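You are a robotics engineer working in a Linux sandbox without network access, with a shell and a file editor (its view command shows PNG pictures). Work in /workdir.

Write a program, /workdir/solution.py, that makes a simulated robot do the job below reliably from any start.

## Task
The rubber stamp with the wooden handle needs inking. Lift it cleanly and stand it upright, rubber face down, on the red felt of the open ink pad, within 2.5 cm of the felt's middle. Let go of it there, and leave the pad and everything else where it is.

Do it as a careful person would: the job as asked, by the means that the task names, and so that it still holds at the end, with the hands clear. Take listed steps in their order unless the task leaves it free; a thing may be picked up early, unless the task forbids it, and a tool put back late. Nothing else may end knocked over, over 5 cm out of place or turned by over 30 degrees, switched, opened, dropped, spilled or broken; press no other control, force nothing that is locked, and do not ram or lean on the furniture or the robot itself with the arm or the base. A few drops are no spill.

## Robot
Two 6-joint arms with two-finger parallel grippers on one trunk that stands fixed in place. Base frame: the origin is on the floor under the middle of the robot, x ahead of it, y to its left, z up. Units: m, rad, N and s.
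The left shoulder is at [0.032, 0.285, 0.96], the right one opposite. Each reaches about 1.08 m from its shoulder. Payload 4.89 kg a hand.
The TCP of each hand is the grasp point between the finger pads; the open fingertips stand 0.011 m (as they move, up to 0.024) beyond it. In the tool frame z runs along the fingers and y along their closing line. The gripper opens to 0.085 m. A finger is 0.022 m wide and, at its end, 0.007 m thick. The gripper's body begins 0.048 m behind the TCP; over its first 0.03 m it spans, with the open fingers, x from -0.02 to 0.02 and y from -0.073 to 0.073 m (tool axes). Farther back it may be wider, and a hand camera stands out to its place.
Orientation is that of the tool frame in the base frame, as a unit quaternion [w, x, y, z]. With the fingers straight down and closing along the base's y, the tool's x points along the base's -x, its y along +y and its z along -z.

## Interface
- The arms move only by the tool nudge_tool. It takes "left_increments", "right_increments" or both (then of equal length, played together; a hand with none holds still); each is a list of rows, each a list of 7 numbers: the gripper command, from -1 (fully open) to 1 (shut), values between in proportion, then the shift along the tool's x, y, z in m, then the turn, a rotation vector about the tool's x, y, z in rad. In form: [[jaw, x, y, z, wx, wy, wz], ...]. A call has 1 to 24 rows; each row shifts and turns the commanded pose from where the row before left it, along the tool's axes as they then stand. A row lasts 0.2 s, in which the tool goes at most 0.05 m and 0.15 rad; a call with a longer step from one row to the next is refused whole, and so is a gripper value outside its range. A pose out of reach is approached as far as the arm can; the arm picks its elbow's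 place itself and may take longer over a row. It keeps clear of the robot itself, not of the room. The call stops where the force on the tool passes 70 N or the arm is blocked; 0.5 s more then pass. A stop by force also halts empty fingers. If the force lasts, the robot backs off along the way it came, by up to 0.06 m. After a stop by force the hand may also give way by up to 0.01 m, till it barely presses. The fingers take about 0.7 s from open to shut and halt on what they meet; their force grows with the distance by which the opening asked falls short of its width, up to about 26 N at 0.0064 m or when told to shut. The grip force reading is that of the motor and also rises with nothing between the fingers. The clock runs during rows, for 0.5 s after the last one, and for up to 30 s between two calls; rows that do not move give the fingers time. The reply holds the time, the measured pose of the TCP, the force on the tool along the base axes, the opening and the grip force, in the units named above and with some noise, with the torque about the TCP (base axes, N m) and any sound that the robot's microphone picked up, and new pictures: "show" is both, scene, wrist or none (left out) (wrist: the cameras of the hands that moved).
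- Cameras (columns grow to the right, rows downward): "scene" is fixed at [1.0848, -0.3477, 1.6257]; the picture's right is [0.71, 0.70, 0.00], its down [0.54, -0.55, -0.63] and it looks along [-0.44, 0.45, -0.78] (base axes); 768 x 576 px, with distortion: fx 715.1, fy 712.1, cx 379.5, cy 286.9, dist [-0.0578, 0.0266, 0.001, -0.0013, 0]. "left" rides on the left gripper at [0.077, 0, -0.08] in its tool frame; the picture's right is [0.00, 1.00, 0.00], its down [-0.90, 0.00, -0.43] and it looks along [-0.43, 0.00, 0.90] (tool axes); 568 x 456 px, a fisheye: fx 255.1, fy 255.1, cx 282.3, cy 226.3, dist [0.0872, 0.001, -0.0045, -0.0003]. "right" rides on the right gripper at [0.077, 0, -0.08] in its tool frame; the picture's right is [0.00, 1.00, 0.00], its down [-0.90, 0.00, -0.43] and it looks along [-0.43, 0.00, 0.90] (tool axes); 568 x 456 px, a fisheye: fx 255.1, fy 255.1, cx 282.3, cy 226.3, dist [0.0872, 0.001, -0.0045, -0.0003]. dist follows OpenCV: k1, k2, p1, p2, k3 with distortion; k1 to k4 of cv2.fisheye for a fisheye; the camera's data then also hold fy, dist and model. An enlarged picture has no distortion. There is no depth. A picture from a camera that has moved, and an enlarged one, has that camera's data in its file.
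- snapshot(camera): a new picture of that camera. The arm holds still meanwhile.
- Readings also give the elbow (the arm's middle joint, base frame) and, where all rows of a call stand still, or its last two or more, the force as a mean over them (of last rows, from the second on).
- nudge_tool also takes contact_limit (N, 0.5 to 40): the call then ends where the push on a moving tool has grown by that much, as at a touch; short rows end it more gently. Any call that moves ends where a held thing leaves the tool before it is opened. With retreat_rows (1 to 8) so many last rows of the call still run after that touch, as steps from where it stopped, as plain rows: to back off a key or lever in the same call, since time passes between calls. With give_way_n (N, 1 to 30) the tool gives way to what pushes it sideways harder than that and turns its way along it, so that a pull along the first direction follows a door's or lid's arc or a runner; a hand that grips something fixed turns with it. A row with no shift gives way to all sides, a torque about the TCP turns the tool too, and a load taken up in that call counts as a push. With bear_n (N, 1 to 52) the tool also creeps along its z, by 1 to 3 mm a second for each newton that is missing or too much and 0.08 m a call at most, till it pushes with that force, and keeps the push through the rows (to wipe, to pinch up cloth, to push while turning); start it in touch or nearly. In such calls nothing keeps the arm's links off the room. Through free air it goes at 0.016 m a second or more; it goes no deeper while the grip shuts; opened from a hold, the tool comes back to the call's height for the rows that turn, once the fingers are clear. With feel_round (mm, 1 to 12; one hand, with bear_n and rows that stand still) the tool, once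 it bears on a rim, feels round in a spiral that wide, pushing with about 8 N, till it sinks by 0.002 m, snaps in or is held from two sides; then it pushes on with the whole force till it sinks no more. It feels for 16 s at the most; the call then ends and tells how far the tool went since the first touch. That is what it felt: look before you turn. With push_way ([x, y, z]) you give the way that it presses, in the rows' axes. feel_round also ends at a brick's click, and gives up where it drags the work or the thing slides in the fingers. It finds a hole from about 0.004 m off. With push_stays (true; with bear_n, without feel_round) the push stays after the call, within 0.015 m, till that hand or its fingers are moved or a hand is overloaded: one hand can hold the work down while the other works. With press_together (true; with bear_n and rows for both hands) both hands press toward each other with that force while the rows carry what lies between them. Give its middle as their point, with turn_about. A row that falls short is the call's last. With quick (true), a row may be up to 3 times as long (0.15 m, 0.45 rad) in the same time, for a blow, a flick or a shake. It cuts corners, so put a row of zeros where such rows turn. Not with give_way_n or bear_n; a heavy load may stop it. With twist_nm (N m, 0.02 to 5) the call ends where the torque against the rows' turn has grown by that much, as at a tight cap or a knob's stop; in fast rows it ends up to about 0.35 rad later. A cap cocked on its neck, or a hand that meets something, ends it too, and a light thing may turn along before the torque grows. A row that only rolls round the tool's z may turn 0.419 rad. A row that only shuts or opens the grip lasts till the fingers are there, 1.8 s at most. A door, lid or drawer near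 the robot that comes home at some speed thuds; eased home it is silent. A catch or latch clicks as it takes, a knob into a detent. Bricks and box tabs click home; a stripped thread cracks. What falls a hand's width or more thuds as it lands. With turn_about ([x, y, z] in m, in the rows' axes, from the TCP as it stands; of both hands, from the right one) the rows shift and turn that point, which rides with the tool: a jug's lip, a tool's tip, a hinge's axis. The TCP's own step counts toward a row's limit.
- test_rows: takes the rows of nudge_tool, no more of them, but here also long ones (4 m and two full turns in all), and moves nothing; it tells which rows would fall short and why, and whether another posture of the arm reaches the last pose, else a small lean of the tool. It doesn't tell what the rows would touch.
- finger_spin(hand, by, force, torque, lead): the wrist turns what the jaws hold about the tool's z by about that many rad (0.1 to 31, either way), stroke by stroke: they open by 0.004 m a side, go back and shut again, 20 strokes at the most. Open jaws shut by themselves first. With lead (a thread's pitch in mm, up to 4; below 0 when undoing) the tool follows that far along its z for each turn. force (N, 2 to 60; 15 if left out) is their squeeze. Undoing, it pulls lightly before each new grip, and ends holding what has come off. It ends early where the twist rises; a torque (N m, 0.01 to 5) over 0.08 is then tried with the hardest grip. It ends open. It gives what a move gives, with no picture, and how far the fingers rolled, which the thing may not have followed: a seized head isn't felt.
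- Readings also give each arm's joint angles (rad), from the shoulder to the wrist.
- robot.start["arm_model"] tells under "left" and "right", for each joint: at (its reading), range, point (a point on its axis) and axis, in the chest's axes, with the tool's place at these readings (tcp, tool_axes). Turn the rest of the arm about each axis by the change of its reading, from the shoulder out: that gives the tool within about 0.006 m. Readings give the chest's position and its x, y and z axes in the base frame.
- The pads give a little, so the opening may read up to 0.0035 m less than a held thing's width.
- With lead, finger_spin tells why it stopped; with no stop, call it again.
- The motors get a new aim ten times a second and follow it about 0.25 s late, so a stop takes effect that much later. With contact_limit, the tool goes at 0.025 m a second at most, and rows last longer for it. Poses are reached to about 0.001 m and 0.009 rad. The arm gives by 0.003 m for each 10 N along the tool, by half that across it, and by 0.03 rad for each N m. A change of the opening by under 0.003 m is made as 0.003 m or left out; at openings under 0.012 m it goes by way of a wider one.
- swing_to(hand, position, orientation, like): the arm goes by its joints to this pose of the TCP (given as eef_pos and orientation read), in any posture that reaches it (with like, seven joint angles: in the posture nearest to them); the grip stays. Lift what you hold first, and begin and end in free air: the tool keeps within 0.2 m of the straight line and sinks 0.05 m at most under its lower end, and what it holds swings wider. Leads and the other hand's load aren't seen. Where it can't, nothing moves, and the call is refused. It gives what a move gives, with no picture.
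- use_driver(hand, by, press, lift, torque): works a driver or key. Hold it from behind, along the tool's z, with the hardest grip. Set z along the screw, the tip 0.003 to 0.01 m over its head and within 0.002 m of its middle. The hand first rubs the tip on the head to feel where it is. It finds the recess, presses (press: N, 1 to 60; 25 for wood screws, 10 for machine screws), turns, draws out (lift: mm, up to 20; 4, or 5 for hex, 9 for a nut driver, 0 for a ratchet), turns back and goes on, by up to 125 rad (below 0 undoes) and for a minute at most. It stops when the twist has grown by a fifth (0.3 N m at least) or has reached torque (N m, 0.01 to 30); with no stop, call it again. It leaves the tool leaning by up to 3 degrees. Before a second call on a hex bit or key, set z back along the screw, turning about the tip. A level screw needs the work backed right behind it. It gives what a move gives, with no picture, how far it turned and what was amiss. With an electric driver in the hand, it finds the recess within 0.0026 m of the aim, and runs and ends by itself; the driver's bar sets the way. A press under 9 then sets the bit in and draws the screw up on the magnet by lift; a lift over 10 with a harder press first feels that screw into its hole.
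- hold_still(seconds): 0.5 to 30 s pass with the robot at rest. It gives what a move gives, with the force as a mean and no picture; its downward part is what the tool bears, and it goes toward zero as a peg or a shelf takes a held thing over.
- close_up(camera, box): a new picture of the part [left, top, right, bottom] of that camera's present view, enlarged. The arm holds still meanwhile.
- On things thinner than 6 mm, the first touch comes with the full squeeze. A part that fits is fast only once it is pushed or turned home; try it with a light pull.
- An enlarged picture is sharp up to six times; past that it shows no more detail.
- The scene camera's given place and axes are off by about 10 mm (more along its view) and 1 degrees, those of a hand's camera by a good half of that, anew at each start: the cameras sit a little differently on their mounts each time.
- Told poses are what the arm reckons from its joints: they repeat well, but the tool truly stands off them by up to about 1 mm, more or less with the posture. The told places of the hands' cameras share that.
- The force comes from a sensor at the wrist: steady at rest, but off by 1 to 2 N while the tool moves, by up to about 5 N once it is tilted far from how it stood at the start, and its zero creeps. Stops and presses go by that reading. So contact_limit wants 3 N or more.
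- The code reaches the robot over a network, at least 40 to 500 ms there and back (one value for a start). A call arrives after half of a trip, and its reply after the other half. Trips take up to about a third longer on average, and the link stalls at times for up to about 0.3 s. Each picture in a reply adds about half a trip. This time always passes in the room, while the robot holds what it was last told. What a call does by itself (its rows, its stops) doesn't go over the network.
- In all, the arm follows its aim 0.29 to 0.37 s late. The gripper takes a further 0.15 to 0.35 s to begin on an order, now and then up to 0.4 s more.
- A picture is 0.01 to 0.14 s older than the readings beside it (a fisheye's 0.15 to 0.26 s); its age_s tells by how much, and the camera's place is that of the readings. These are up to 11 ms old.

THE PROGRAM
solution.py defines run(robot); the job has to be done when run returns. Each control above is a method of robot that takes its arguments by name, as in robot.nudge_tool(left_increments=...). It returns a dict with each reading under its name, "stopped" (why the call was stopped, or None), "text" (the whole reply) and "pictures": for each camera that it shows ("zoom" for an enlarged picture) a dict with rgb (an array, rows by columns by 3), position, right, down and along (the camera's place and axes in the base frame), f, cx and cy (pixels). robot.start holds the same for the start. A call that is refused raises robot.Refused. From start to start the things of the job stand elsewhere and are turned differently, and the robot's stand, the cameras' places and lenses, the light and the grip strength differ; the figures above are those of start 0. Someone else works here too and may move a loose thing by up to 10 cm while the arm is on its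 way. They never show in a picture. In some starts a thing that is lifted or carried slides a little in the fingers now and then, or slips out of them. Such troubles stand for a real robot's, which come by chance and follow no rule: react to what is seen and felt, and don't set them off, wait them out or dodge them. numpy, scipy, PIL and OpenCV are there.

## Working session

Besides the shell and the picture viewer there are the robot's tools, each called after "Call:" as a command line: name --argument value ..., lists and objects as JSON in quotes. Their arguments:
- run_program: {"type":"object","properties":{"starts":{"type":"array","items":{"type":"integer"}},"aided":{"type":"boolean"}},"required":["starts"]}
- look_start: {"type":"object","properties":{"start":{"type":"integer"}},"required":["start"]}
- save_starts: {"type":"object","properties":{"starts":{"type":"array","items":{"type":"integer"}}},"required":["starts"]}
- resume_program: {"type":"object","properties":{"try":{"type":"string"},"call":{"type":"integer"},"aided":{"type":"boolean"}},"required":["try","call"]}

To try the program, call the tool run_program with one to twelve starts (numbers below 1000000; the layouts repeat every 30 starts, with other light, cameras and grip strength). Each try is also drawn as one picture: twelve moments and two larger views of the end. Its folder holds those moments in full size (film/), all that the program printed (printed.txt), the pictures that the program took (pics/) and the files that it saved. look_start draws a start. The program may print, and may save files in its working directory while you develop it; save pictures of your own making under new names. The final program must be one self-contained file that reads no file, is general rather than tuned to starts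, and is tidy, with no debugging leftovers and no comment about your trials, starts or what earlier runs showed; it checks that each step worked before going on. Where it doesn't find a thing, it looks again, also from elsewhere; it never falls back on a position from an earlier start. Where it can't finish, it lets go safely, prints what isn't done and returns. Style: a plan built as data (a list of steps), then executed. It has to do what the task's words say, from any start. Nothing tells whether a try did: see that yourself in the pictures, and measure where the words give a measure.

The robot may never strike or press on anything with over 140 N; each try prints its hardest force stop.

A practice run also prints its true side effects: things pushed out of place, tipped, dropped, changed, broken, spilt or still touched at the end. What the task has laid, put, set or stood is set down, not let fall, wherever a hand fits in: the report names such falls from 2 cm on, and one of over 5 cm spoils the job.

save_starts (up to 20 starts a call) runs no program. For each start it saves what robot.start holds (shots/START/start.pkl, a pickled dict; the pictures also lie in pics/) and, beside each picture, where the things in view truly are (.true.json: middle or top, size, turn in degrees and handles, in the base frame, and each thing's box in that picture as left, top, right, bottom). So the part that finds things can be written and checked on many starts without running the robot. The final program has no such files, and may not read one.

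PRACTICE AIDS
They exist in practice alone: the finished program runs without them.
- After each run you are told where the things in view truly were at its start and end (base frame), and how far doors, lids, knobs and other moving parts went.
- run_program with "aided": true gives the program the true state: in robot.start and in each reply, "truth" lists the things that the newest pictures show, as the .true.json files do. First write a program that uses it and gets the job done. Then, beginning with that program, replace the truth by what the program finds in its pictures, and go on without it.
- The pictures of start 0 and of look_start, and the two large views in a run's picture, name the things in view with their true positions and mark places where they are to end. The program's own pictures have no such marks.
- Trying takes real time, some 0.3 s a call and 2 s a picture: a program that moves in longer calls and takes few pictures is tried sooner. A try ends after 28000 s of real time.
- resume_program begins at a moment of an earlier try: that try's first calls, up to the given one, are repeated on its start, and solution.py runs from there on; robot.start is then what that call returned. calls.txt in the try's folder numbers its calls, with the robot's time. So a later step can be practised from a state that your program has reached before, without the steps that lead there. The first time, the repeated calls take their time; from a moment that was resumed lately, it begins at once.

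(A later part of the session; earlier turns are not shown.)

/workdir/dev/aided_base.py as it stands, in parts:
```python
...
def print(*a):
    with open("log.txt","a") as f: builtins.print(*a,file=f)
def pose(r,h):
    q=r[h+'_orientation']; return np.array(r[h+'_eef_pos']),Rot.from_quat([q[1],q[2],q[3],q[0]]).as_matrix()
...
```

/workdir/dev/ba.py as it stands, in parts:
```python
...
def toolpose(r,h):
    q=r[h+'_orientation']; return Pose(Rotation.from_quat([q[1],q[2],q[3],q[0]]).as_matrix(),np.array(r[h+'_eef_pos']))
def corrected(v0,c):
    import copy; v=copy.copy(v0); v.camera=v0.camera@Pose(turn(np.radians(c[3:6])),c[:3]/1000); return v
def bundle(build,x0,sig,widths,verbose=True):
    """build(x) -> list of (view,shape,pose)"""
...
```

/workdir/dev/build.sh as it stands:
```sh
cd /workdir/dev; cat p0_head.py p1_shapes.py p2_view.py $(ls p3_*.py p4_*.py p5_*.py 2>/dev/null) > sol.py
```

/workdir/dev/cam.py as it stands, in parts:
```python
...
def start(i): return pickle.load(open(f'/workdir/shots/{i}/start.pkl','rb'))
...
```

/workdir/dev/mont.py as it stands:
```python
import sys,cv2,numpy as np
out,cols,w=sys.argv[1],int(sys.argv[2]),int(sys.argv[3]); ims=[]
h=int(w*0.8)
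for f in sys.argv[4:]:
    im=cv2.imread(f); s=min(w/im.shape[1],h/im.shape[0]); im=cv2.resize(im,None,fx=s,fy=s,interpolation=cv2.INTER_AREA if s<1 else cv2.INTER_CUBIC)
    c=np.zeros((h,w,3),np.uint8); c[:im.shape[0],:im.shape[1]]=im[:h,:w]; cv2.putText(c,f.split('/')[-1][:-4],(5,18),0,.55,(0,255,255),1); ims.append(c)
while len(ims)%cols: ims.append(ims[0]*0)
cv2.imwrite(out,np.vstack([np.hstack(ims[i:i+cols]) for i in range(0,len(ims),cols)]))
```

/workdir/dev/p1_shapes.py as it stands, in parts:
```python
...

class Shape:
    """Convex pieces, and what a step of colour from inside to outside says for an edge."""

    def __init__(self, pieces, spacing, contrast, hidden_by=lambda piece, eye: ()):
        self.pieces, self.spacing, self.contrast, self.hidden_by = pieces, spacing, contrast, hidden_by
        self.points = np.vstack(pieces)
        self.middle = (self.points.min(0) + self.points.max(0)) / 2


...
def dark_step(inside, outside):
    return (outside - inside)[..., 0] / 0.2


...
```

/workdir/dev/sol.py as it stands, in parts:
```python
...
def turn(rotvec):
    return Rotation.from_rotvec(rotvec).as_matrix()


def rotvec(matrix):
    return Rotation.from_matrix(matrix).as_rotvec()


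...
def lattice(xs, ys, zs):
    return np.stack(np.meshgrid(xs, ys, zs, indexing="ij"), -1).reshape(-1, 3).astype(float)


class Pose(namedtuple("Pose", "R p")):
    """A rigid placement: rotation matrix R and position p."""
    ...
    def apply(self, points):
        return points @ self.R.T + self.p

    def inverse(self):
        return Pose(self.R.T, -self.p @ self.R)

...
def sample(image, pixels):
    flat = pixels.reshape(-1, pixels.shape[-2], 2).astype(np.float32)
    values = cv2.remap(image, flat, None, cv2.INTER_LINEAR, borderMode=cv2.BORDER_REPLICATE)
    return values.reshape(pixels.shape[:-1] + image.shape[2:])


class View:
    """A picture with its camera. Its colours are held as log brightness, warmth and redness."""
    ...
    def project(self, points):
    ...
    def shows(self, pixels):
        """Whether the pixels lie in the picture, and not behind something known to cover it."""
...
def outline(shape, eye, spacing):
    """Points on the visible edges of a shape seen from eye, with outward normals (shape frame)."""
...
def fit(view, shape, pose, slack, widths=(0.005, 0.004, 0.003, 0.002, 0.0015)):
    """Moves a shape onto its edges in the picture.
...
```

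View /workdir/start0/pics/000_scene.png

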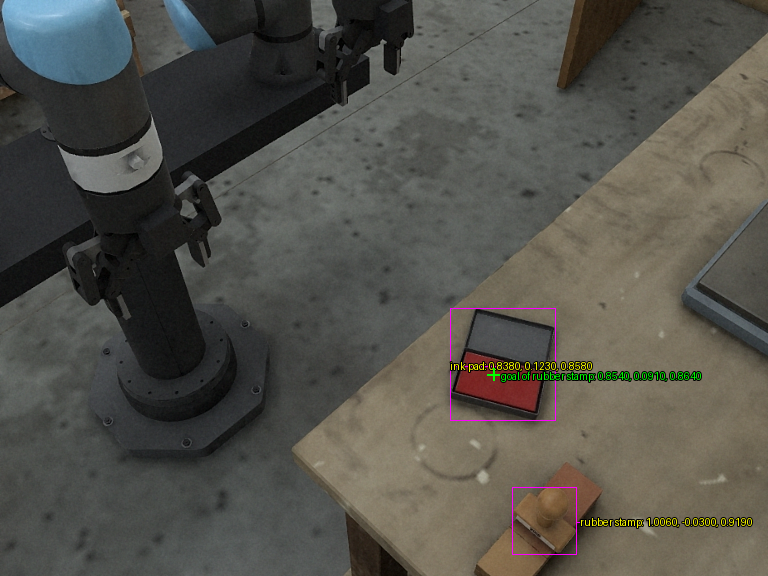

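```bash
cd /workdir; ls runs/005_start42 runs/005_start42/pics; python3 dev/mont.py dev/a.png 3 568 $(ls runs/005_start42/pics/*.png | head -12)
```

```text
runs/005_start42:
calls.txt
film
film.png
log.pkl
log.txt
pics
printed.txt
solution.py

runs/005_start42/pics:
000_left.json
000_left.png
000_right.json
000_right.png
000_scene.json
000_scene.png
001_left.json
001_left.png
001_scene.json
001_scene.png
002_right.json
002_right.png
002_scene.json
002_scene.png
003_right.json
003_right.png
004_right.json
004_right.png
007_right.json
007_right.png
008_right.json
008_right.png
009_right.json
009_right.png
009_scene.json
009_scene.png
010_right.json
010_right.png
011_right.json
011_right.png
014_right.json
014_right.png
014_scene.json
014_scene.png
```

View /workdir/dev/a.png

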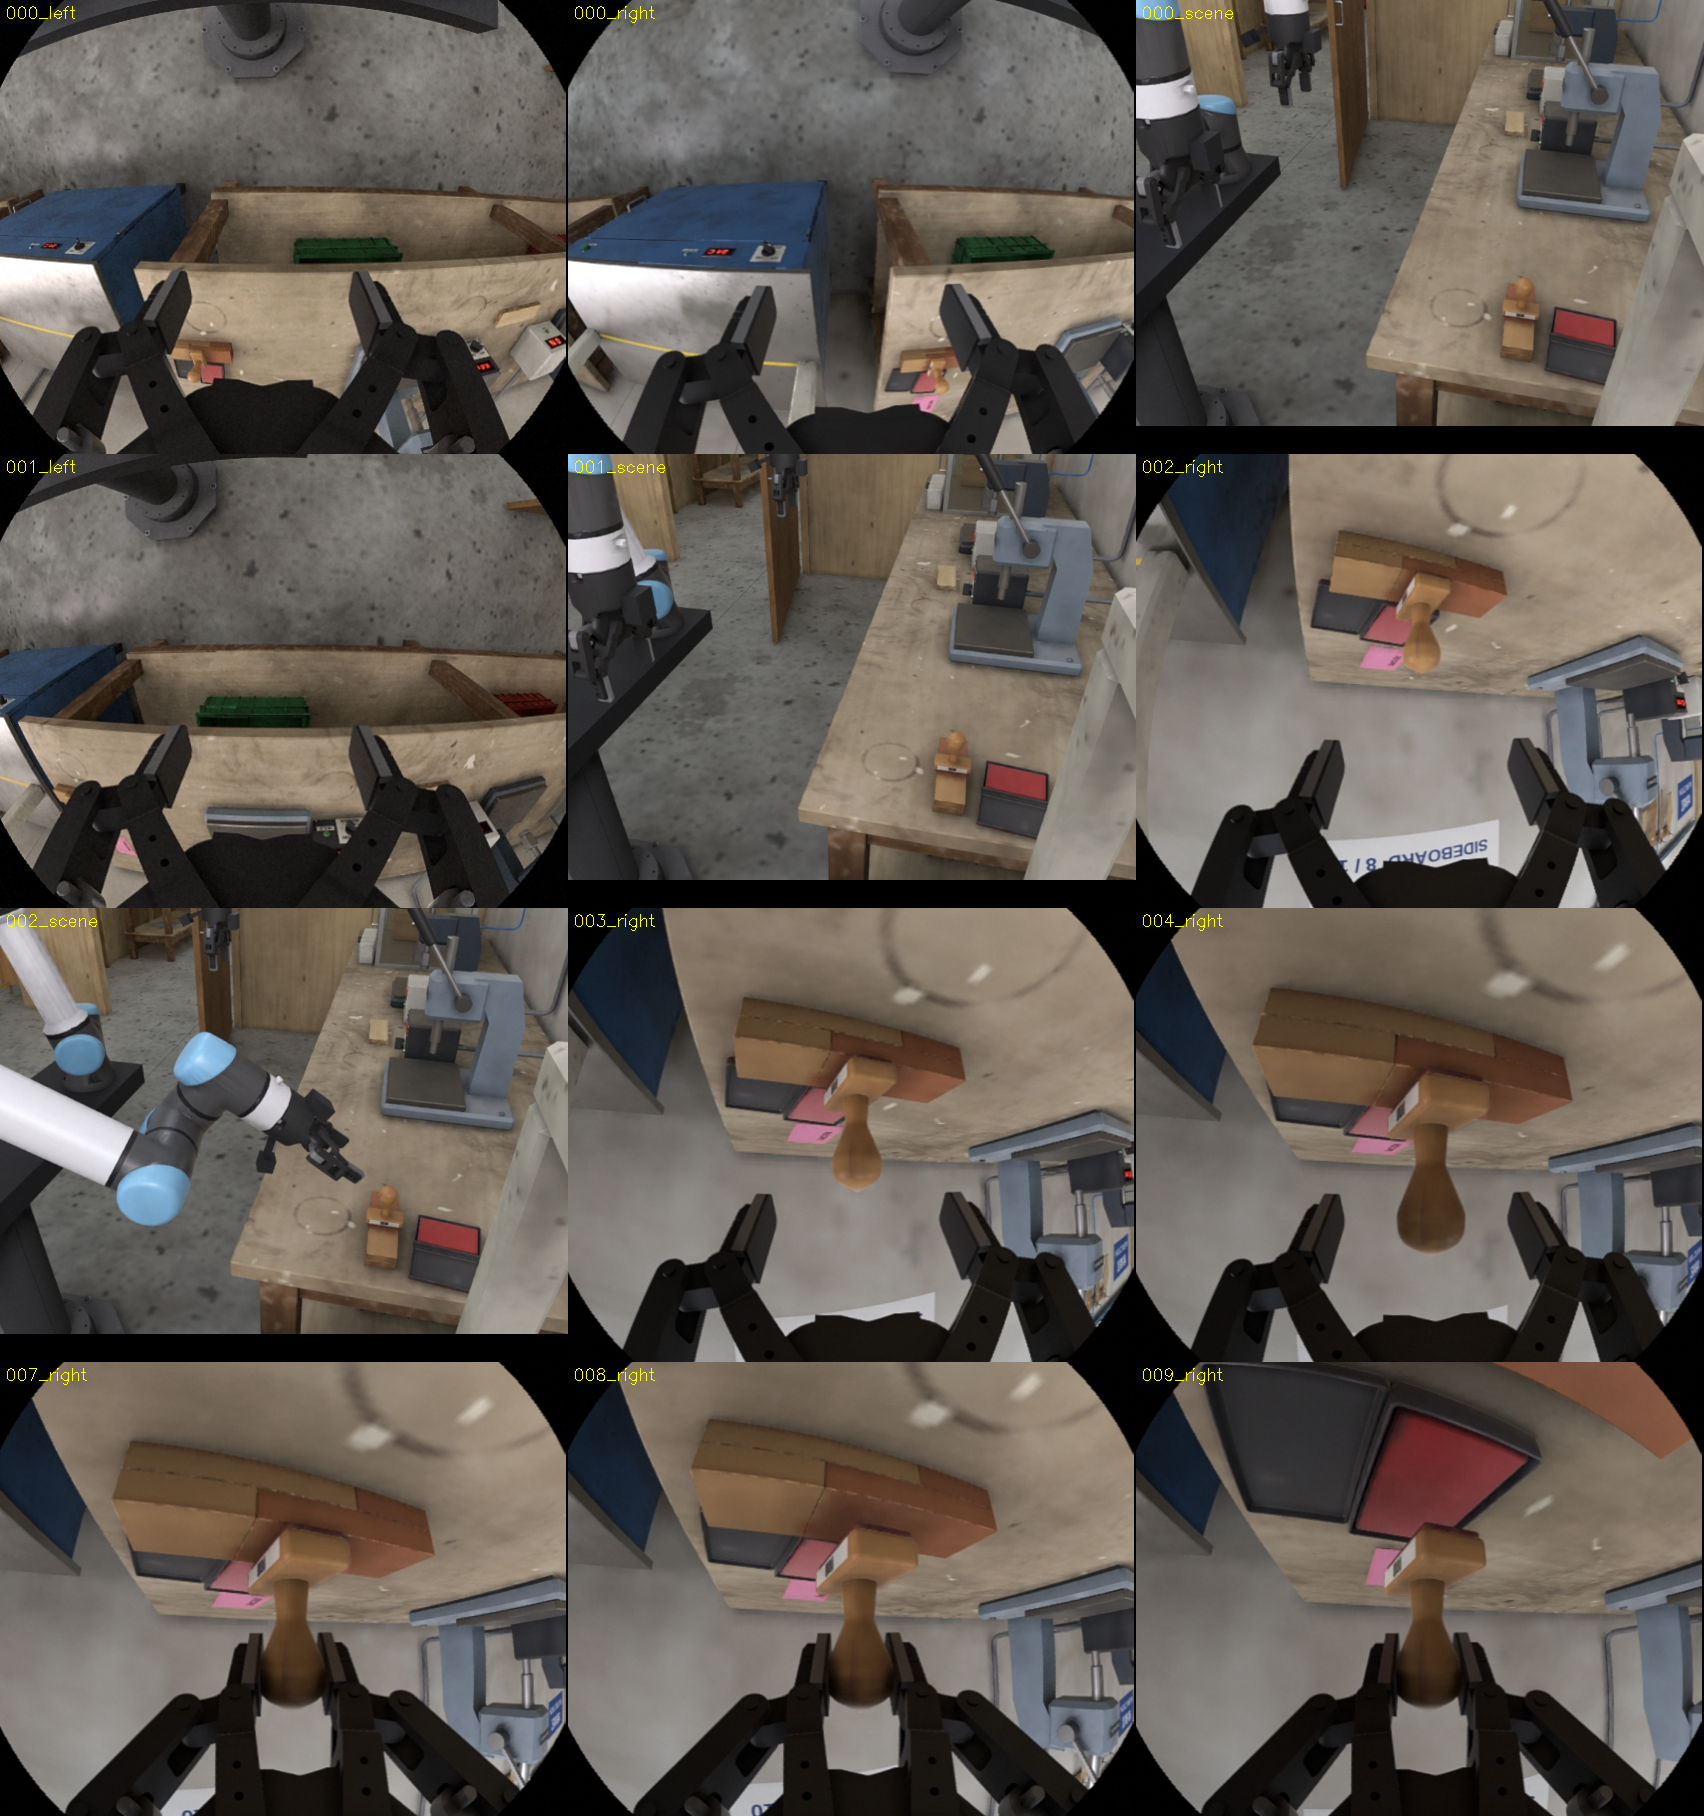

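```bash
cd /workdir/dev; export OMP_NUM_THREADS=1 OPENBLAS_NUM_THREADS=1; cat > t.py <<'E'
from ba import *
cals=pickle.load(open('cals.pkl','rb'))
ims=[]
for d,h,x in [cals[i] for i in (0,4,12)]:
    log=pickle.load(open(d+'/log.pkl' if d.startswith('/') or d.startswith('..') else '../'+d+'/log.pkl','rb'))
    r=dict(log)['view']; pic=r['pictures'][h]; v=corrected(View(pic),x); T=toolpose(r,h)
    print(d,h,x,r[h+'_grip_width'],[ (k,np.shape(val)) for k,val in pic.items()])
    row=[]
    for s in (-1,1):
        B=lattice([-.011,.011],[s*.0427,s*.0497],[.011-.0375,.011]); u=v.project(T.apply(B)); c=u.mean(0).astype(int)
        x0,y0=c[0]-55,c[1]-55
        im=(255*(pic['rgb'][y0:y0+110,x0:x0+110,::-1]/255.)**.5).astype(np.uint8); im=cv2.resize(im,None,fx=5,fy=5,interpolation=cv2.INTER_CUBIC)
        for p in u: cv2.circle(im,tuple(np.round((p-[x0,y0]+.5)*5-.5).astype(int)),2,(0,255,0),-1)
        row.append(im)
    ims.append(np.vstack(row))
cv2.imwrite('a.png',np.hstack(ims))
E
python3 t.py
```

```text
../runs/004_start30 right [-0.74  1.92  4.57  0.12 -0.13  0.74  0.39 -0.23 -0.49  0.08] 0.0852 [('position', (3,)), ('right', (3,)), ('down', (3,)), ('along', (3,)), ('f', ()), ('cx', ()), ('cy', ()), ('fy', ()), ('dist', (4,)), ('model', ()), ('age_s', ()), ('rgb', (456, 568, 3))]
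../runs/004_start34 right [-3.91 -1.97 -4.47 -0.3   0.16  0.45  0.52 -0.57  0.27 -0.22] 0.0853 [('position', (3,)), ('right', (3,)), ('down', (3,)), ('along', (3,)), ('f', ()), ('cx', ()), ('cy', ()), ('fy', ()), ('dist', (4,)), ('model', ()), ('age_s', ()), ('rgb', (456, 568, 3))]
../runs/005_start42 right [-5.75 -4.34 -8.21  0.19  0.53  0.4   0.54 -0.58 -0.11  0.3 ] 0.0851 [('position', (3,)), ('right', (3,)), ('down', (3,)), ('along', (3,)), ('f', ()), ('cx', ()), ('cy', ()), ('fy', ()), ('dist', (4,)), ('model', ()), ('age_s', ()), ('rgb', (456, 568, 3))]
```

View /workdir/dev/a.png

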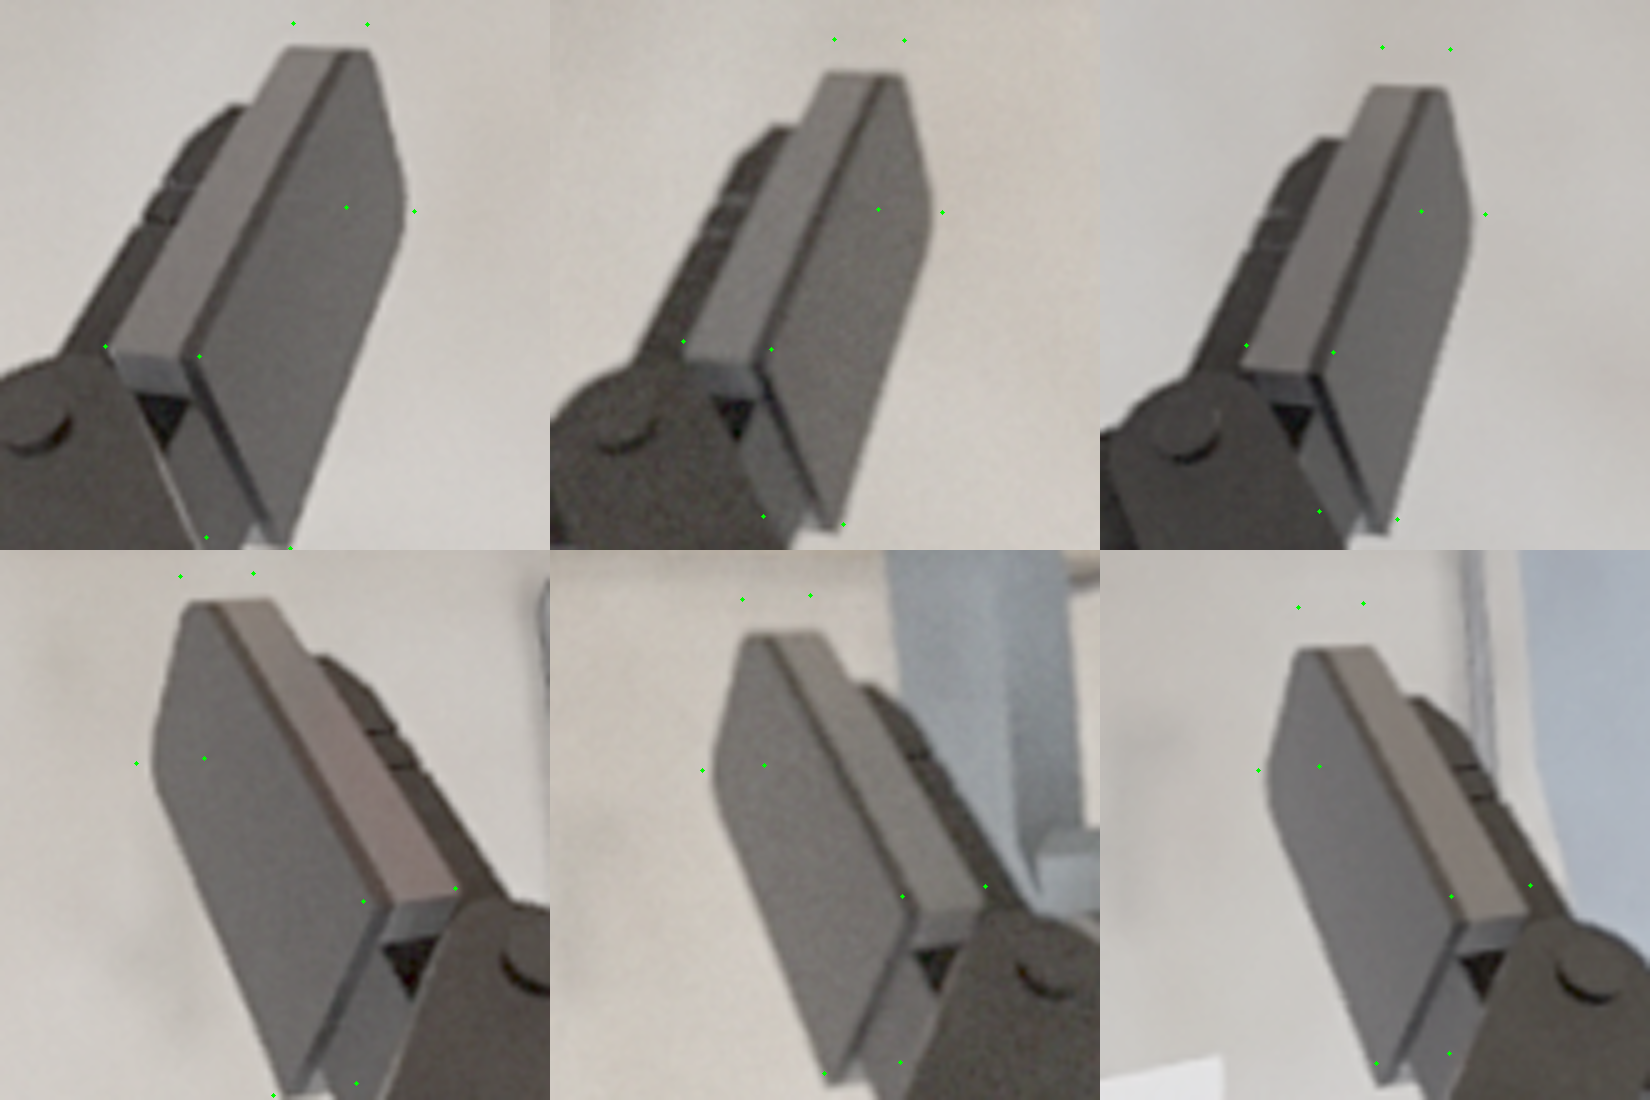

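```bash
cd /workdir/dev; export OMP_NUM_THREADS=1 OPENBLAS_NUM_THREADS=1; cat > t.py <<'E'
from ba import *
cals=pickle.load(open('cals.pkl','rb'))
def slab(half,y0,y1,tip,r,back):
    a=np.linspace(0,np.pi/2,6); xz=[(s*(half-r+r*np.cos(t)),tip-r+r*np.sin(t)) for s in (-1,1) for t in a]+[(-half,back),(half,back)]
    return np.array([(x,y,z) for x,z in xz for y in (y0,y1)])
def fingers(q):
    q=q/1000
    pad=slab(q[0],q[1],q[2],q[3],q[4],q[3]-.0375); body=slab(q[5],q[2],q[6],q[7],.004,q[3]-.0375)
    m=[1,-1,1]
    return Shape([pad,body,pad*m,body*m],.0015,dark_step,lambda i,eye:(i^1,))
data=[]
for d,h,x in cals:
    if d[-2:] in '32 33 43 45 47 48': continue
    r=dict(pickle.load(open(d+'/log.pkl','rb')))['view']; data.append((corrected(View(r['pictures'][h]),x),toolpose(r,h)))
data=data[:10]
q0=np.array([11,42.9,50,10.5,4,7,55,6.])
def build(x):
    s=fingers(x[:8]); return [(v,s,T@Pose(turn(np.radians(x[8+6*i+3:8+6*i+6])),x[8+6*i:8+6*i+3]/1000)) for i,(v,T) in enumerate(data)]
x=bundle(build,np.r_[q0,np.zeros(6*len(data))],np.r_[[2]*8,np.tile([.7,.7,.7,.2,.2,.2],len(data))],(.003,.002,.001),False)
print(x[:8]); print(x[8:].reshape(-1,6))
ims=[]
for v,s,T in build(x)[:3]:
    p,n,_=outline(s,T.inverse().apply(v.camera.p),.001); u=v.project(T.apply(p)); c=u.mean(0).astype(int); x0,y0=c[0]-150,c[1]-55
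    im=np.clip((v.colours[y0:y0+110,x0:x0+300,0]-2.5)*80,0,255).astype(np.uint8); im=cv2.cvtColor(cv2.resize(im,None,fx=4,fy=4,interpolation=cv2.INTER_CUBIC),8)
    for p in u: cv2.circle(im,tuple(np.round((p-[x0,y0]+.5)*4-.5).astype(int)),1,(0,255,0),-1)
    ims.append(im)
cv2.imwrite('a.png',np.vstack(ims))
E
time python3 t.py
```

```text
[10.67 43.04 49.7  10.33  4.5   8.48 54.97  4.22]
[[ 0.04  0.32  0.16 -0.11 -0.06  0.02]
 [-0.9  -0.61 -0.82  0.01 -0.03  0.05]
 [-0.84 -0.1  -0.26 -0.12 -0.04  0.11]
 [-0.79 -0.56 -0.27  0.04 -0.12 -0.  ]
 [-0.49 -0.18 -1.07 -0.11 -0.21 -0.03]
 [-0.24 -0.02  0.51 -0.07 -0.14 -0.01]
 [ 0.16 -0.06 -0.19 -0.01 -0.1  -0.02]
 [-0.06 -0.63  0.6  -0.21 -0.02  0.1 ]
 [ 0.09  0.75 -0.31 -0.   -0.13 -0.05]
 [-0.22 -0.13  1.38 -0.05 -0.14  0.02]]
real	0m12.571s
user	0m12.330s
sys	0m0.182s
```

View /workdir/dev/a.png

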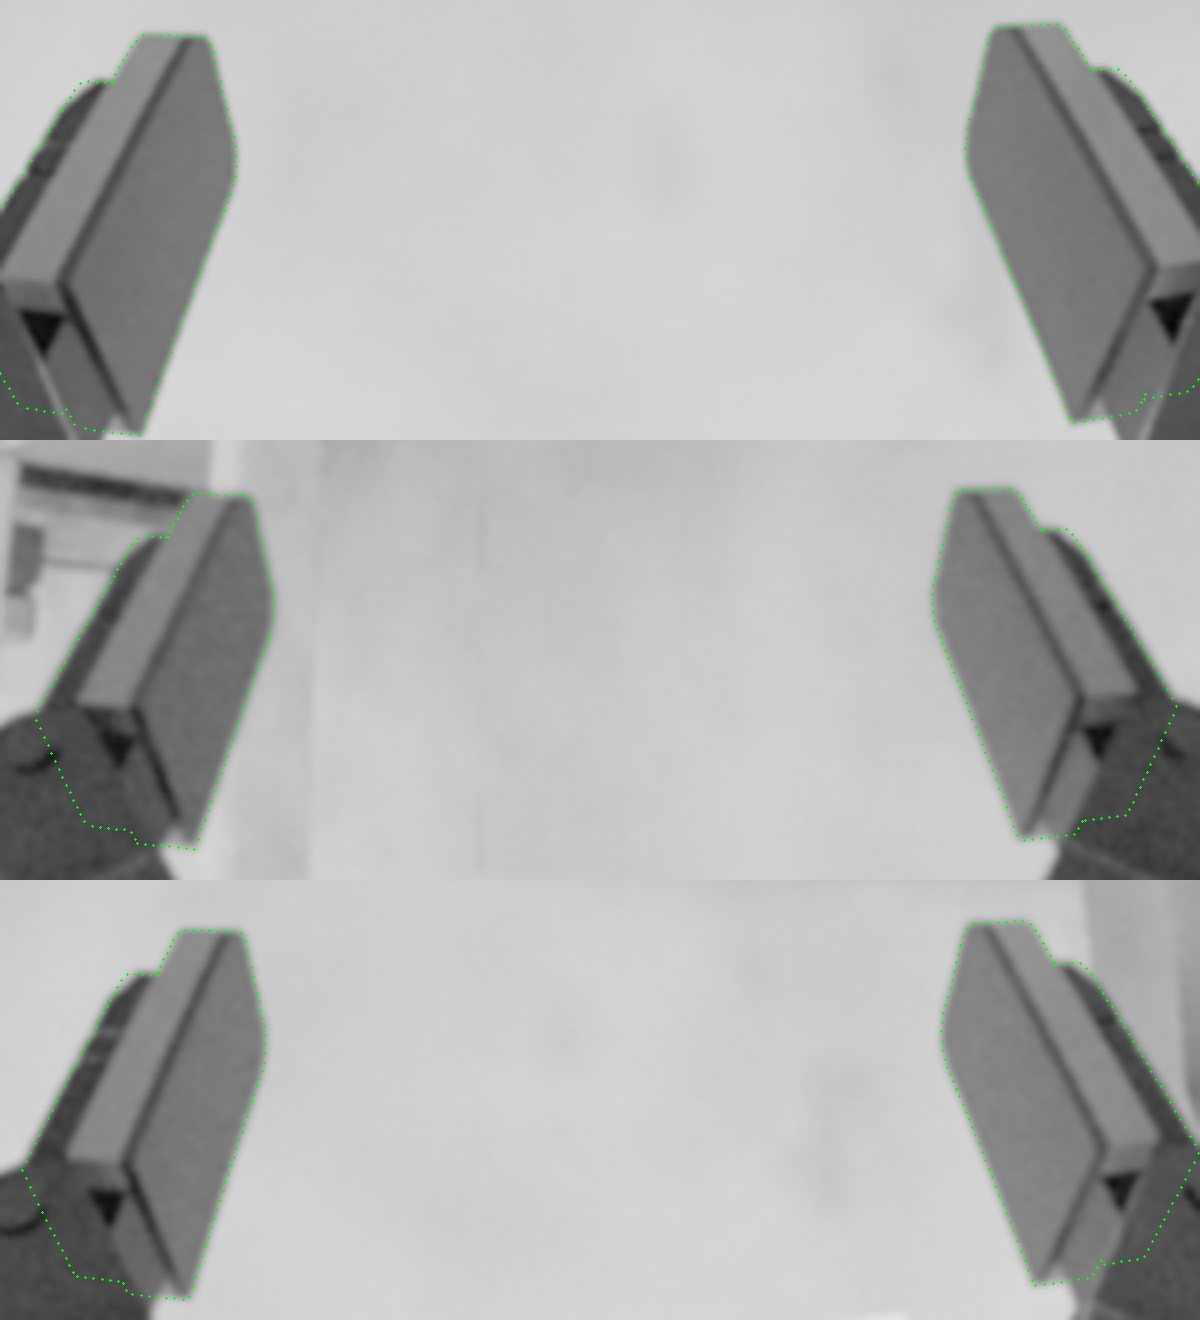

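```bash
cd /workdir/dev; export OMP_NUM_THREADS=1 OPENBLAS_NUM_THREADS=1
python3 - <<'E'
s=open('p1_shapes.py').read()
s=s.replace('''class Shape:''','''def slab(half_width, inner, outer, tip):
    """A part of a finger, with rounded corners at its tip."""
    radius = 0.0044
    arc = [(half_width - radius + radius * np.cos(a), tip - radius + radius * np.sin(a))
           for a in np.linspace(0, np.pi / 2, 6)] + [(half_width, -0.0272)]
    return np.array([(side * x, y, z) for x, z in arc for side in (-1, 1) for y in (inner, outer)])


class Shape:''')
s=s.rstrip('\n')+'''
FINGER = [slab(0.0107, 0.043, 0.0497, 0.0103), slab(0.0085, 0.0497, 0.055, 0.0042)]
OPEN_FINGERS = Shape(FINGER + [piece * [1, -1, 1] for piece in FINGER], 0.0015, dark_step,
                     lambda piece, eye: (piece ^ 1,))


'''
open('p1_shapes.py','w').write(s)
E
cat > p3_find.py <<'E'
# ------------------------------------------------------------------ finding things

def find_mount(view):
    """Where a hand's camera truly sits, told by the open fingers. The view is in the tool's frame."""
    points, normals, _ = outline(OPEN_FINGERS, view.camera.p, 0.003)
    across = np.arange(-0.014, 0.015, 0.002)
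    shifts = lattice(across, across, np.arange(-0.027, 0.028, 0.003)) @ view.camera.R.T
    inside, outside = (sample(view.colours, view.project(points + gap * normals + shifts[:, None]))
                       for gap in (-0.0012, 0.0012))
    best = shifts[np.clip(dark_step(inside, outside) / 2, -1, 1).mean(1).argmax()]
    found = fit(view, OPEN_FINGERS, Pose(np.eye(3), best), [0.005] * 3 + [0.6] * 3,
                (0.002, 0.0015, 0.001, 0.001))
    return found._replace(pose=found.pose.inverse() @ view.camera)


E
sh build.sh; cat > t.py <<'E'
from ba import *
import time
cals=pickle.load(open('cals.pkl','rb'))
def delta(m0,m): d=m0.inverse()@m; return np.r_[d.p*1000,np.degrees(rotvec(d.R))]
for d,h,x in cals:
    log=dict(pickle.load(open(d+'/log.pkl','rb'))); out=[]
    for tag in ('start','view','pre'):
        r=log[tag]; v=View(r['pictures'][h]); T=toolpose(r,h); v.camera=m0=T.inverse()@v.camera
        t=time.time(); f=find_mount(v); mt=corrected(v,x).camera
        e=[(f.pose@mt.inverse()).apply(np.array(p))-p for p in ([0,0,0],[0.02,0,.1])]
        out.append('%.2f %s %s'%(f.support,np.round(e[0]*1000,1),np.round(e[1]*1000,1)))
    print(d[-2:],h[0],' | '.join(out))
print(time.time()-t)
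E
python3 t.py
```

```text
30 r 0.66 [-0.2 -0.3 -0.8] [-0.1 -0.4 -0.8] | 0.77 [-0.  -0.4 -0.2] [ 0.1 -0.5 -0.2] | 0.78 [ 0.  -0.2  0.2] [ 0.2 -0.2  0.2]
31 l 0.66 [0.6 0.2 0.8] [ 0.1 -0.2  0.9] | 0.67 [0.8 0.6 1. ] [0.3 0.6 1.1] | 0.68 [0.6 0.6 1.3] [0.1 0.4 1.4]
32 l 0.74 [-0.7 -0.4  0.2] [ 1.2 -0.3 -0.2] | 0.74 [-1.1 -0.2  1.1] [ 1.  -0.2  0.7] | 0.74 [-1.1 -0.1  0.4] [ 1. -0. -0.]
33 l 0.63 [-1.7 -0.7  1.4] [-0.1 -0.2  1. ] | 0.73 [-1.7 -0.9  2.6] [-0.1 -0.1  2.2] | 0.71 [-2.  -0.8  2.6] [-0.5 -0.2  2.2]
34 r 0.70 [ 0.4  0.1 -0.3] [ 1.  -0.1 -0.4] | 0.76 [0.9 0.1 0.2] [ 1.4 -0.2  0.1] | 0.76 [0.8 0.1 0.3] [ 1.3 -0.   0.2]
35 l 0.63 [ 1.8  1.  -0. ] [ 2.1  0.8 -0.1] | 0.72 [0.8 0.6 0.3] [1.2 0.6 0.2] | 0.70 [0.8 0.4 0.4] [1.3 0.1 0.3]
36 r 0.67 [0.5 0.2 1.4] [1.  0.1 1.2] | 0.78 [0.5 0.2 1.1] [ 1.3 -0.   0.9] | 0.79 [0.4 0.1 1.1] [ 1.  -0.2  1. ]
37 l 0.72 [ 1.5  0.3 -0.1] [ 1.6  0.1 -0.1] | 0.74 [ 0.2  0.  -0.5] [ 0.4 -0.  -0.5] | 0.74 [ 0.5  0.3 -0.6] [ 0.7  0.2 -0.7]
38 r 0.74 [-0.3  0.2  0.6] [0.4 0.2 0.4] | 0.76 [-0.1  0.   0.2] [0.6 0.1 0.1] | 0.77 [-0.2  0.2  0.6] [0.5 0.5 0.4]
39 l 0.65 [ 0.6  0.1 -0.2] [ 0.9 -0.4 -0.3] | 0.62 [ 0.1  1.4 -2.1] [ 0.1  1.6 -2.1] | 0.73 [ 0.2  0.6 -0.8] [ 0.2 -0.1 -0.8]
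40 r 0.71 [-0.  -0.5  0.8] [ 0.8 -0.4  0.7] | 0.76 [-0.1 -0.7  0.4] [ 0.7 -0.8  0.2] | 0.75 [-0.1 -0.5  0.9] [ 0.7 -0.6  0.8]
41 l 0.69 [ 1.7 -0.2 -0.9] [ 2.2 -0.5 -1. ] | 0.63 [ 0.3  0.2 -1.5] [ 1.1 -0.1 -1.7] | 0.63 [ 0.3  0.4 -0.8] [ 1. -0. -1.]
42 r 0.75 [1.2 1.  0. ] [ 1.4  0.4 -0. ] | 0.76 [1.2 0.5 0.9] [ 1.5 -0.1  0.8] | 0.76 [1.3 0.8 0.4] [1.6 0.2 0.4]
43 l 0.70 [-0.1  0.2 -0.5] [ 0.3 -0.9 -0.6] | 0.76 [-0.   0.7  0.5] [ 0.3 -0.4  0.5] | 0.76 [-0.4  0.6  0.6] [-0.1 -0.4  0.5]
44 l 0.72 [ 1.1 -0.1  0.4] [ 1.1 -0.1  0.4] | 0.76 [ 0.4 -0.   0.3] [ 0.5 -0.   0.3] | 0.76 [ 0.4 -0.   0.5] [0.4 0.1 0.5]
45 r 0.56 [-0.7 -0.2  0.5] [ 0.7 -0.4  0.2] | 0.67 [-0.6  0.   1.9] [0.5 0.  1.7] | 0.68 [-0.8  0.   1.5] [ 0.4 -0.2  1.3]
46 l 0.72 [ 0.5 -0.4 -0.4] [ 2.2  0.1 -0.8] | 0.74 [-0.5 -0.8 -0.9] [ 0.9 -0.3 -1.2] | 0.74 [ 0.  -0.3 -1.1] [ 1.5  0.2 -1.4]
47 r 0.61 [-1.4  0.4  1.3] [0.7 0.2 0.9] | 0.74 [-1.7 -0.1  2. ] [ 0.  -0.1  1.7] | 0.74 [-1.4 -0.2  1.9] [ 0.4 -0.2  1.6]
48 l 0.74 [0.9 0.2 0.2] [1.1 0.3 0.1] | 0.73 [1.  0.9 0.1] [1.2 0.7 0. ] | 0.75 [1.3 0.8 0.5] [1.4 0.6 0.5]
49 r 0.71 [ 0.  -0.6  0.4] [ 0.4 -0.6  0.3] | 0.77 [ 0.4 -0.2 -0.2] [ 0.8 -0.2 -0.3] | 0.77 [-0.  -0.2 -0.3] [ 0.4 -0.1 -0.4]
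50 r 0.70 [0.1 0.4 0.3] [-0.2  0.1  0.3] | 0.74 [ 0.4 -0.2  0.7] [ 0.4 -0.2  0.7] | 0.73 [ 0.4 -0.   0.8] [ 0.  -0.3  0.9]
51 l 0.64 [-0.4 -0.3  0.3] [ 0.3 -0.3  0.1] | 0.77 [-0.5  0.1  0.8] [0.2 0.  0.6] | 0.76 [-0.3 -0.2  0.6] [ 0.3 -0.3  0.4]
0.05457806587219238
```

```bash
cd /workdir/dev; export OMP_NUM_THREADS=1 OPENBLAS_NUM_THREADS=1; cat > t.py <<'E'
from ba import *
import cam
ims=[]
for i in range(30):
    s=cam.start(i); v=View(s['pictures']['scene'])
    g=lattice(np.arange(1.4,.5,-.004),np.arange(.8,-.5,-.004),[.85]).reshape(225,-1,3)
    u=v.project(g); im=sample(s['pictures']['scene']['rgb'],u)[...,::-1]*v.shows(u)[...,None]
    im=np.ascontiguousarray(im); cv2.putText(im,str(i),(3,14),0,.5,(0,255,255),1); ims.append(im)
cv2.imwrite('a.png',np.vstack([np.hstack(ims[i:i+5]) for i in range(0,30,5)]))
E
python3 t.py
```

```text
(no output)
```

View /workdir/dev/a.png

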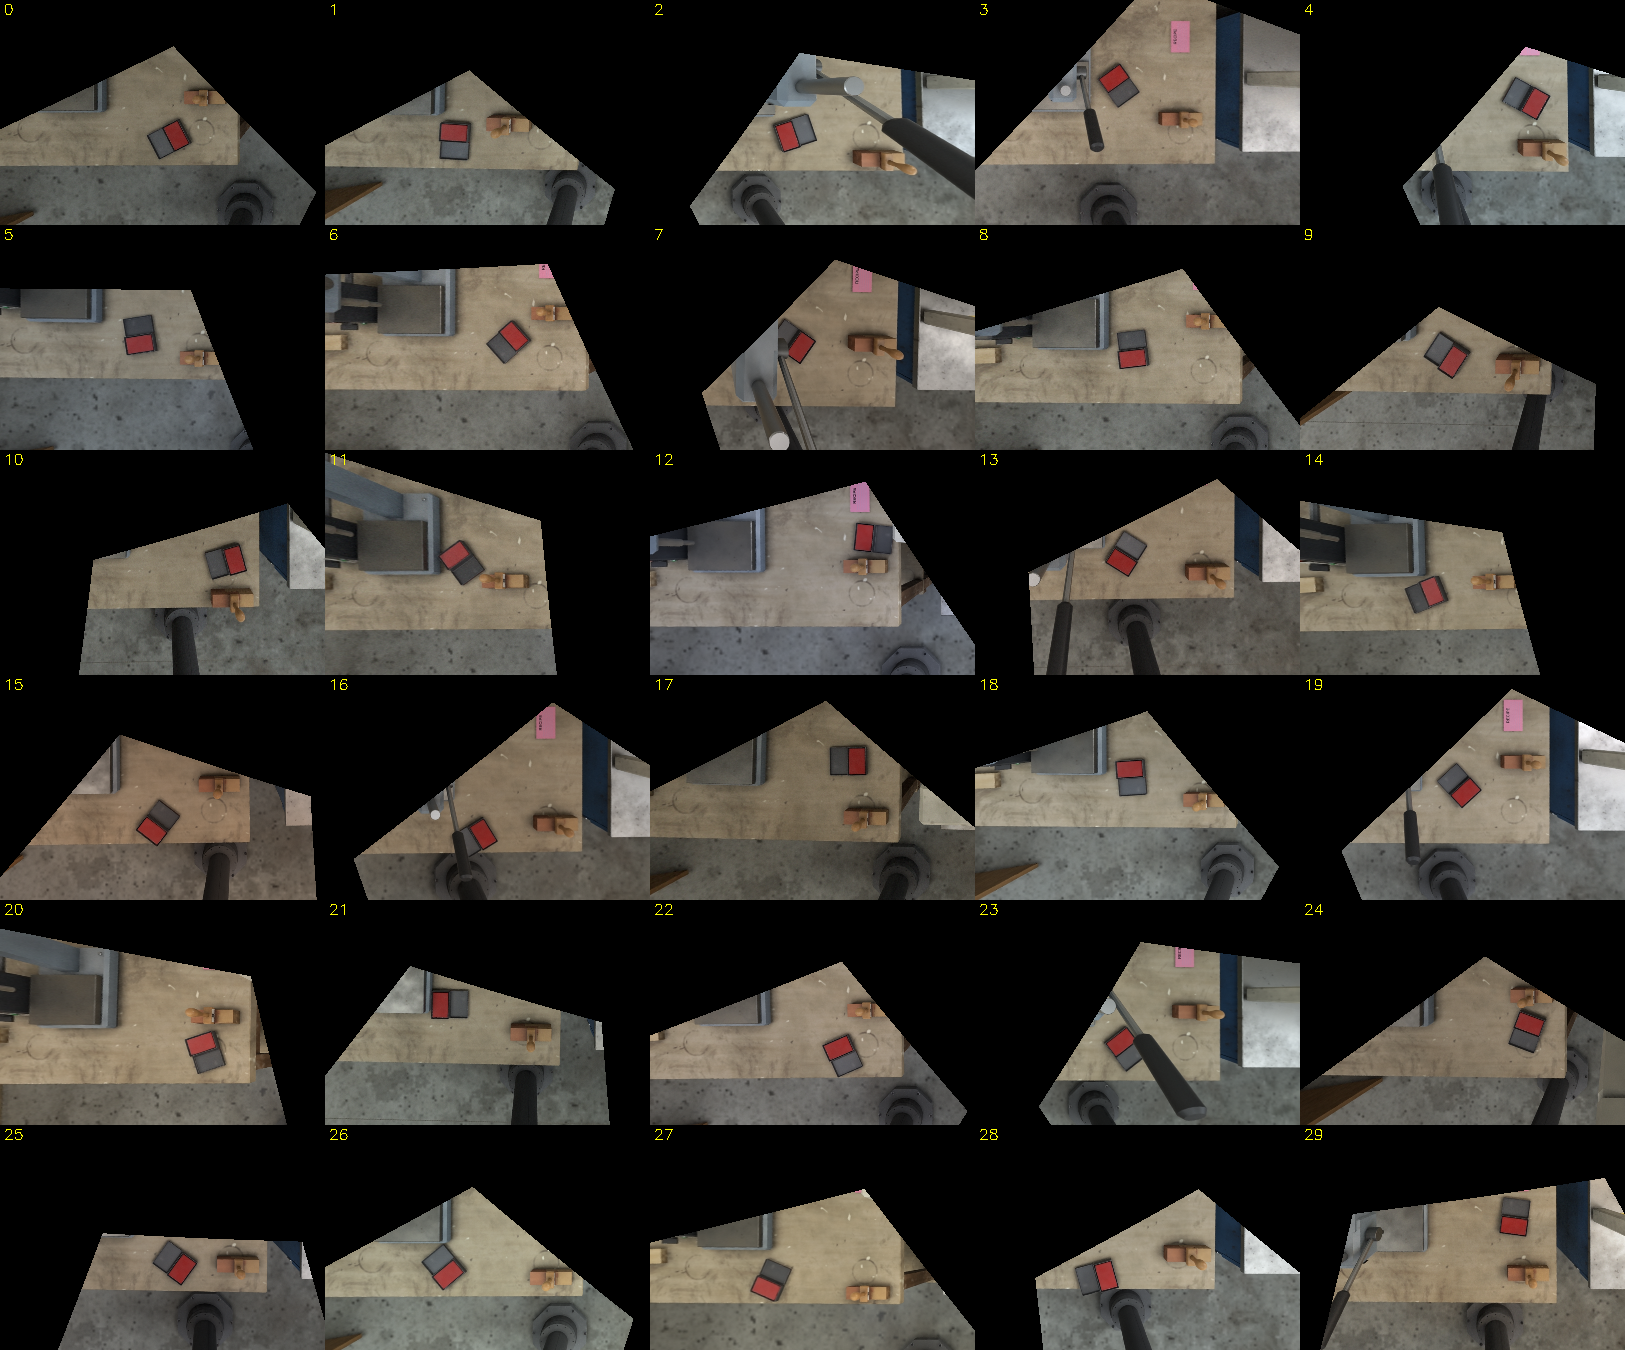

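```bash
cd /workdir; for s in 35 38; do grep -A3 -E "^lift|^carry" runs/004_start$s/log.txt | cut -c1-260 | head -8; grep -A12 DROPPED runs/004_start$s/log.txt | cut -c1-200|head -8; head -3 runs/004_start$s/log.txt | cut -c1-200; echo; done; cat runs/004_start35/printed.txt | head -20
```

```text
    start 0.0 stamp [0.867, -0.03, 0.919] 0.0 0 felt [0.918, 0.218, 0.864] -81.0 block None None
(np.float64(2.0), 'left', 45, np.float64(-50.0), np.float64(47.5), np.float64(0.095), np.float64(1.5))
park err [-0.3  0.1  0. ] 0.003  0.0852 0.0 []
    park 2.7 stamp [0.867, -0.03, 0.919] 0.0 0 felt [0.918, 0.218, 0.864] -81.0 block None None
view err [ 0.1 -0.5 -0.2] 0.005  0.0852 0.0 []
    view 6.9 stamp [0.867, -0.03, 0.919] 0.0 0 felt [0.918, 0.218, 0.864] -81.0 block [0.867, -0.03, 0.865] 90.0
pre err [0.3 0.  0. ] 0.004  0.0852 0.0 []
    pre 8.6 stamp [0.867, -0.03, 0.919] 0.0 0 felt [0.918, 0.218, 0.864] -81.0 block [0.867, -0.03, 0.865] 90.0
at err [-0.1  0.1  0. ] 0.004  0.0852 0.0 []
    at 10.6 stamp [0.867, -0.03, 0.919] 0.0 0 felt [0.918, 0.218, 0.864] -81.0 block [0.867, -0.03, 0.865] 90.0
shut err [-0.2  0.   0.2] 0.004  0.0304 30.7 []
shut err [-0.2  0.   0.2] 0.003  0.0304 30.8 []
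    shut 13.2 stamp [0.867, -0.03, 0.919] 0.0 0 felt [0.918, 0.218, 0.864] -81.0 block [0.867, -0.03, 0.865] 90.0
lift err [0.1 0.1 0. ] 0.007  0.0304 31.0 []
    lift 14.7 stamp [0.867, -0.03, 0.935] 0.0 0 felt [0.918, 0.218, 0.864] -81.0 block [0.867, -0.03, 0.865] 90.0
carry err [-13.4 -68.5   0.9] 0.48 stopped in row 12 (left hand): the held thing left the tool; the commanded pose is now the 0.0 24.9 []
    carry 17.8 stamp [0.913, 0.076, 0.872] -32.0 108 felt [0.918, 0.218, 0.864] -81.0 block [0.867, -0.03, 0.865] 90.0
DROPPED time_s: 17.8
left_eef_pos: [0.9046, 0.1495, 0.9579]
left_orientation: [0.379, -0.16, 0.909, 0.067]grep: runs/004_start35/log.txt: No such file or directory
grep: runs/004_start35/log.txt: No such file or directory
head: cannot open 'runs/004_start35/log.txt' for reading: No such file or directory
grep: runs/004_start38/log.txt: No such file or directory
grep: runs/004_start38/log.txt: No such file or directory
head: cannot open 'runs/004_start38/log.txt' for reading: No such file or directory
```

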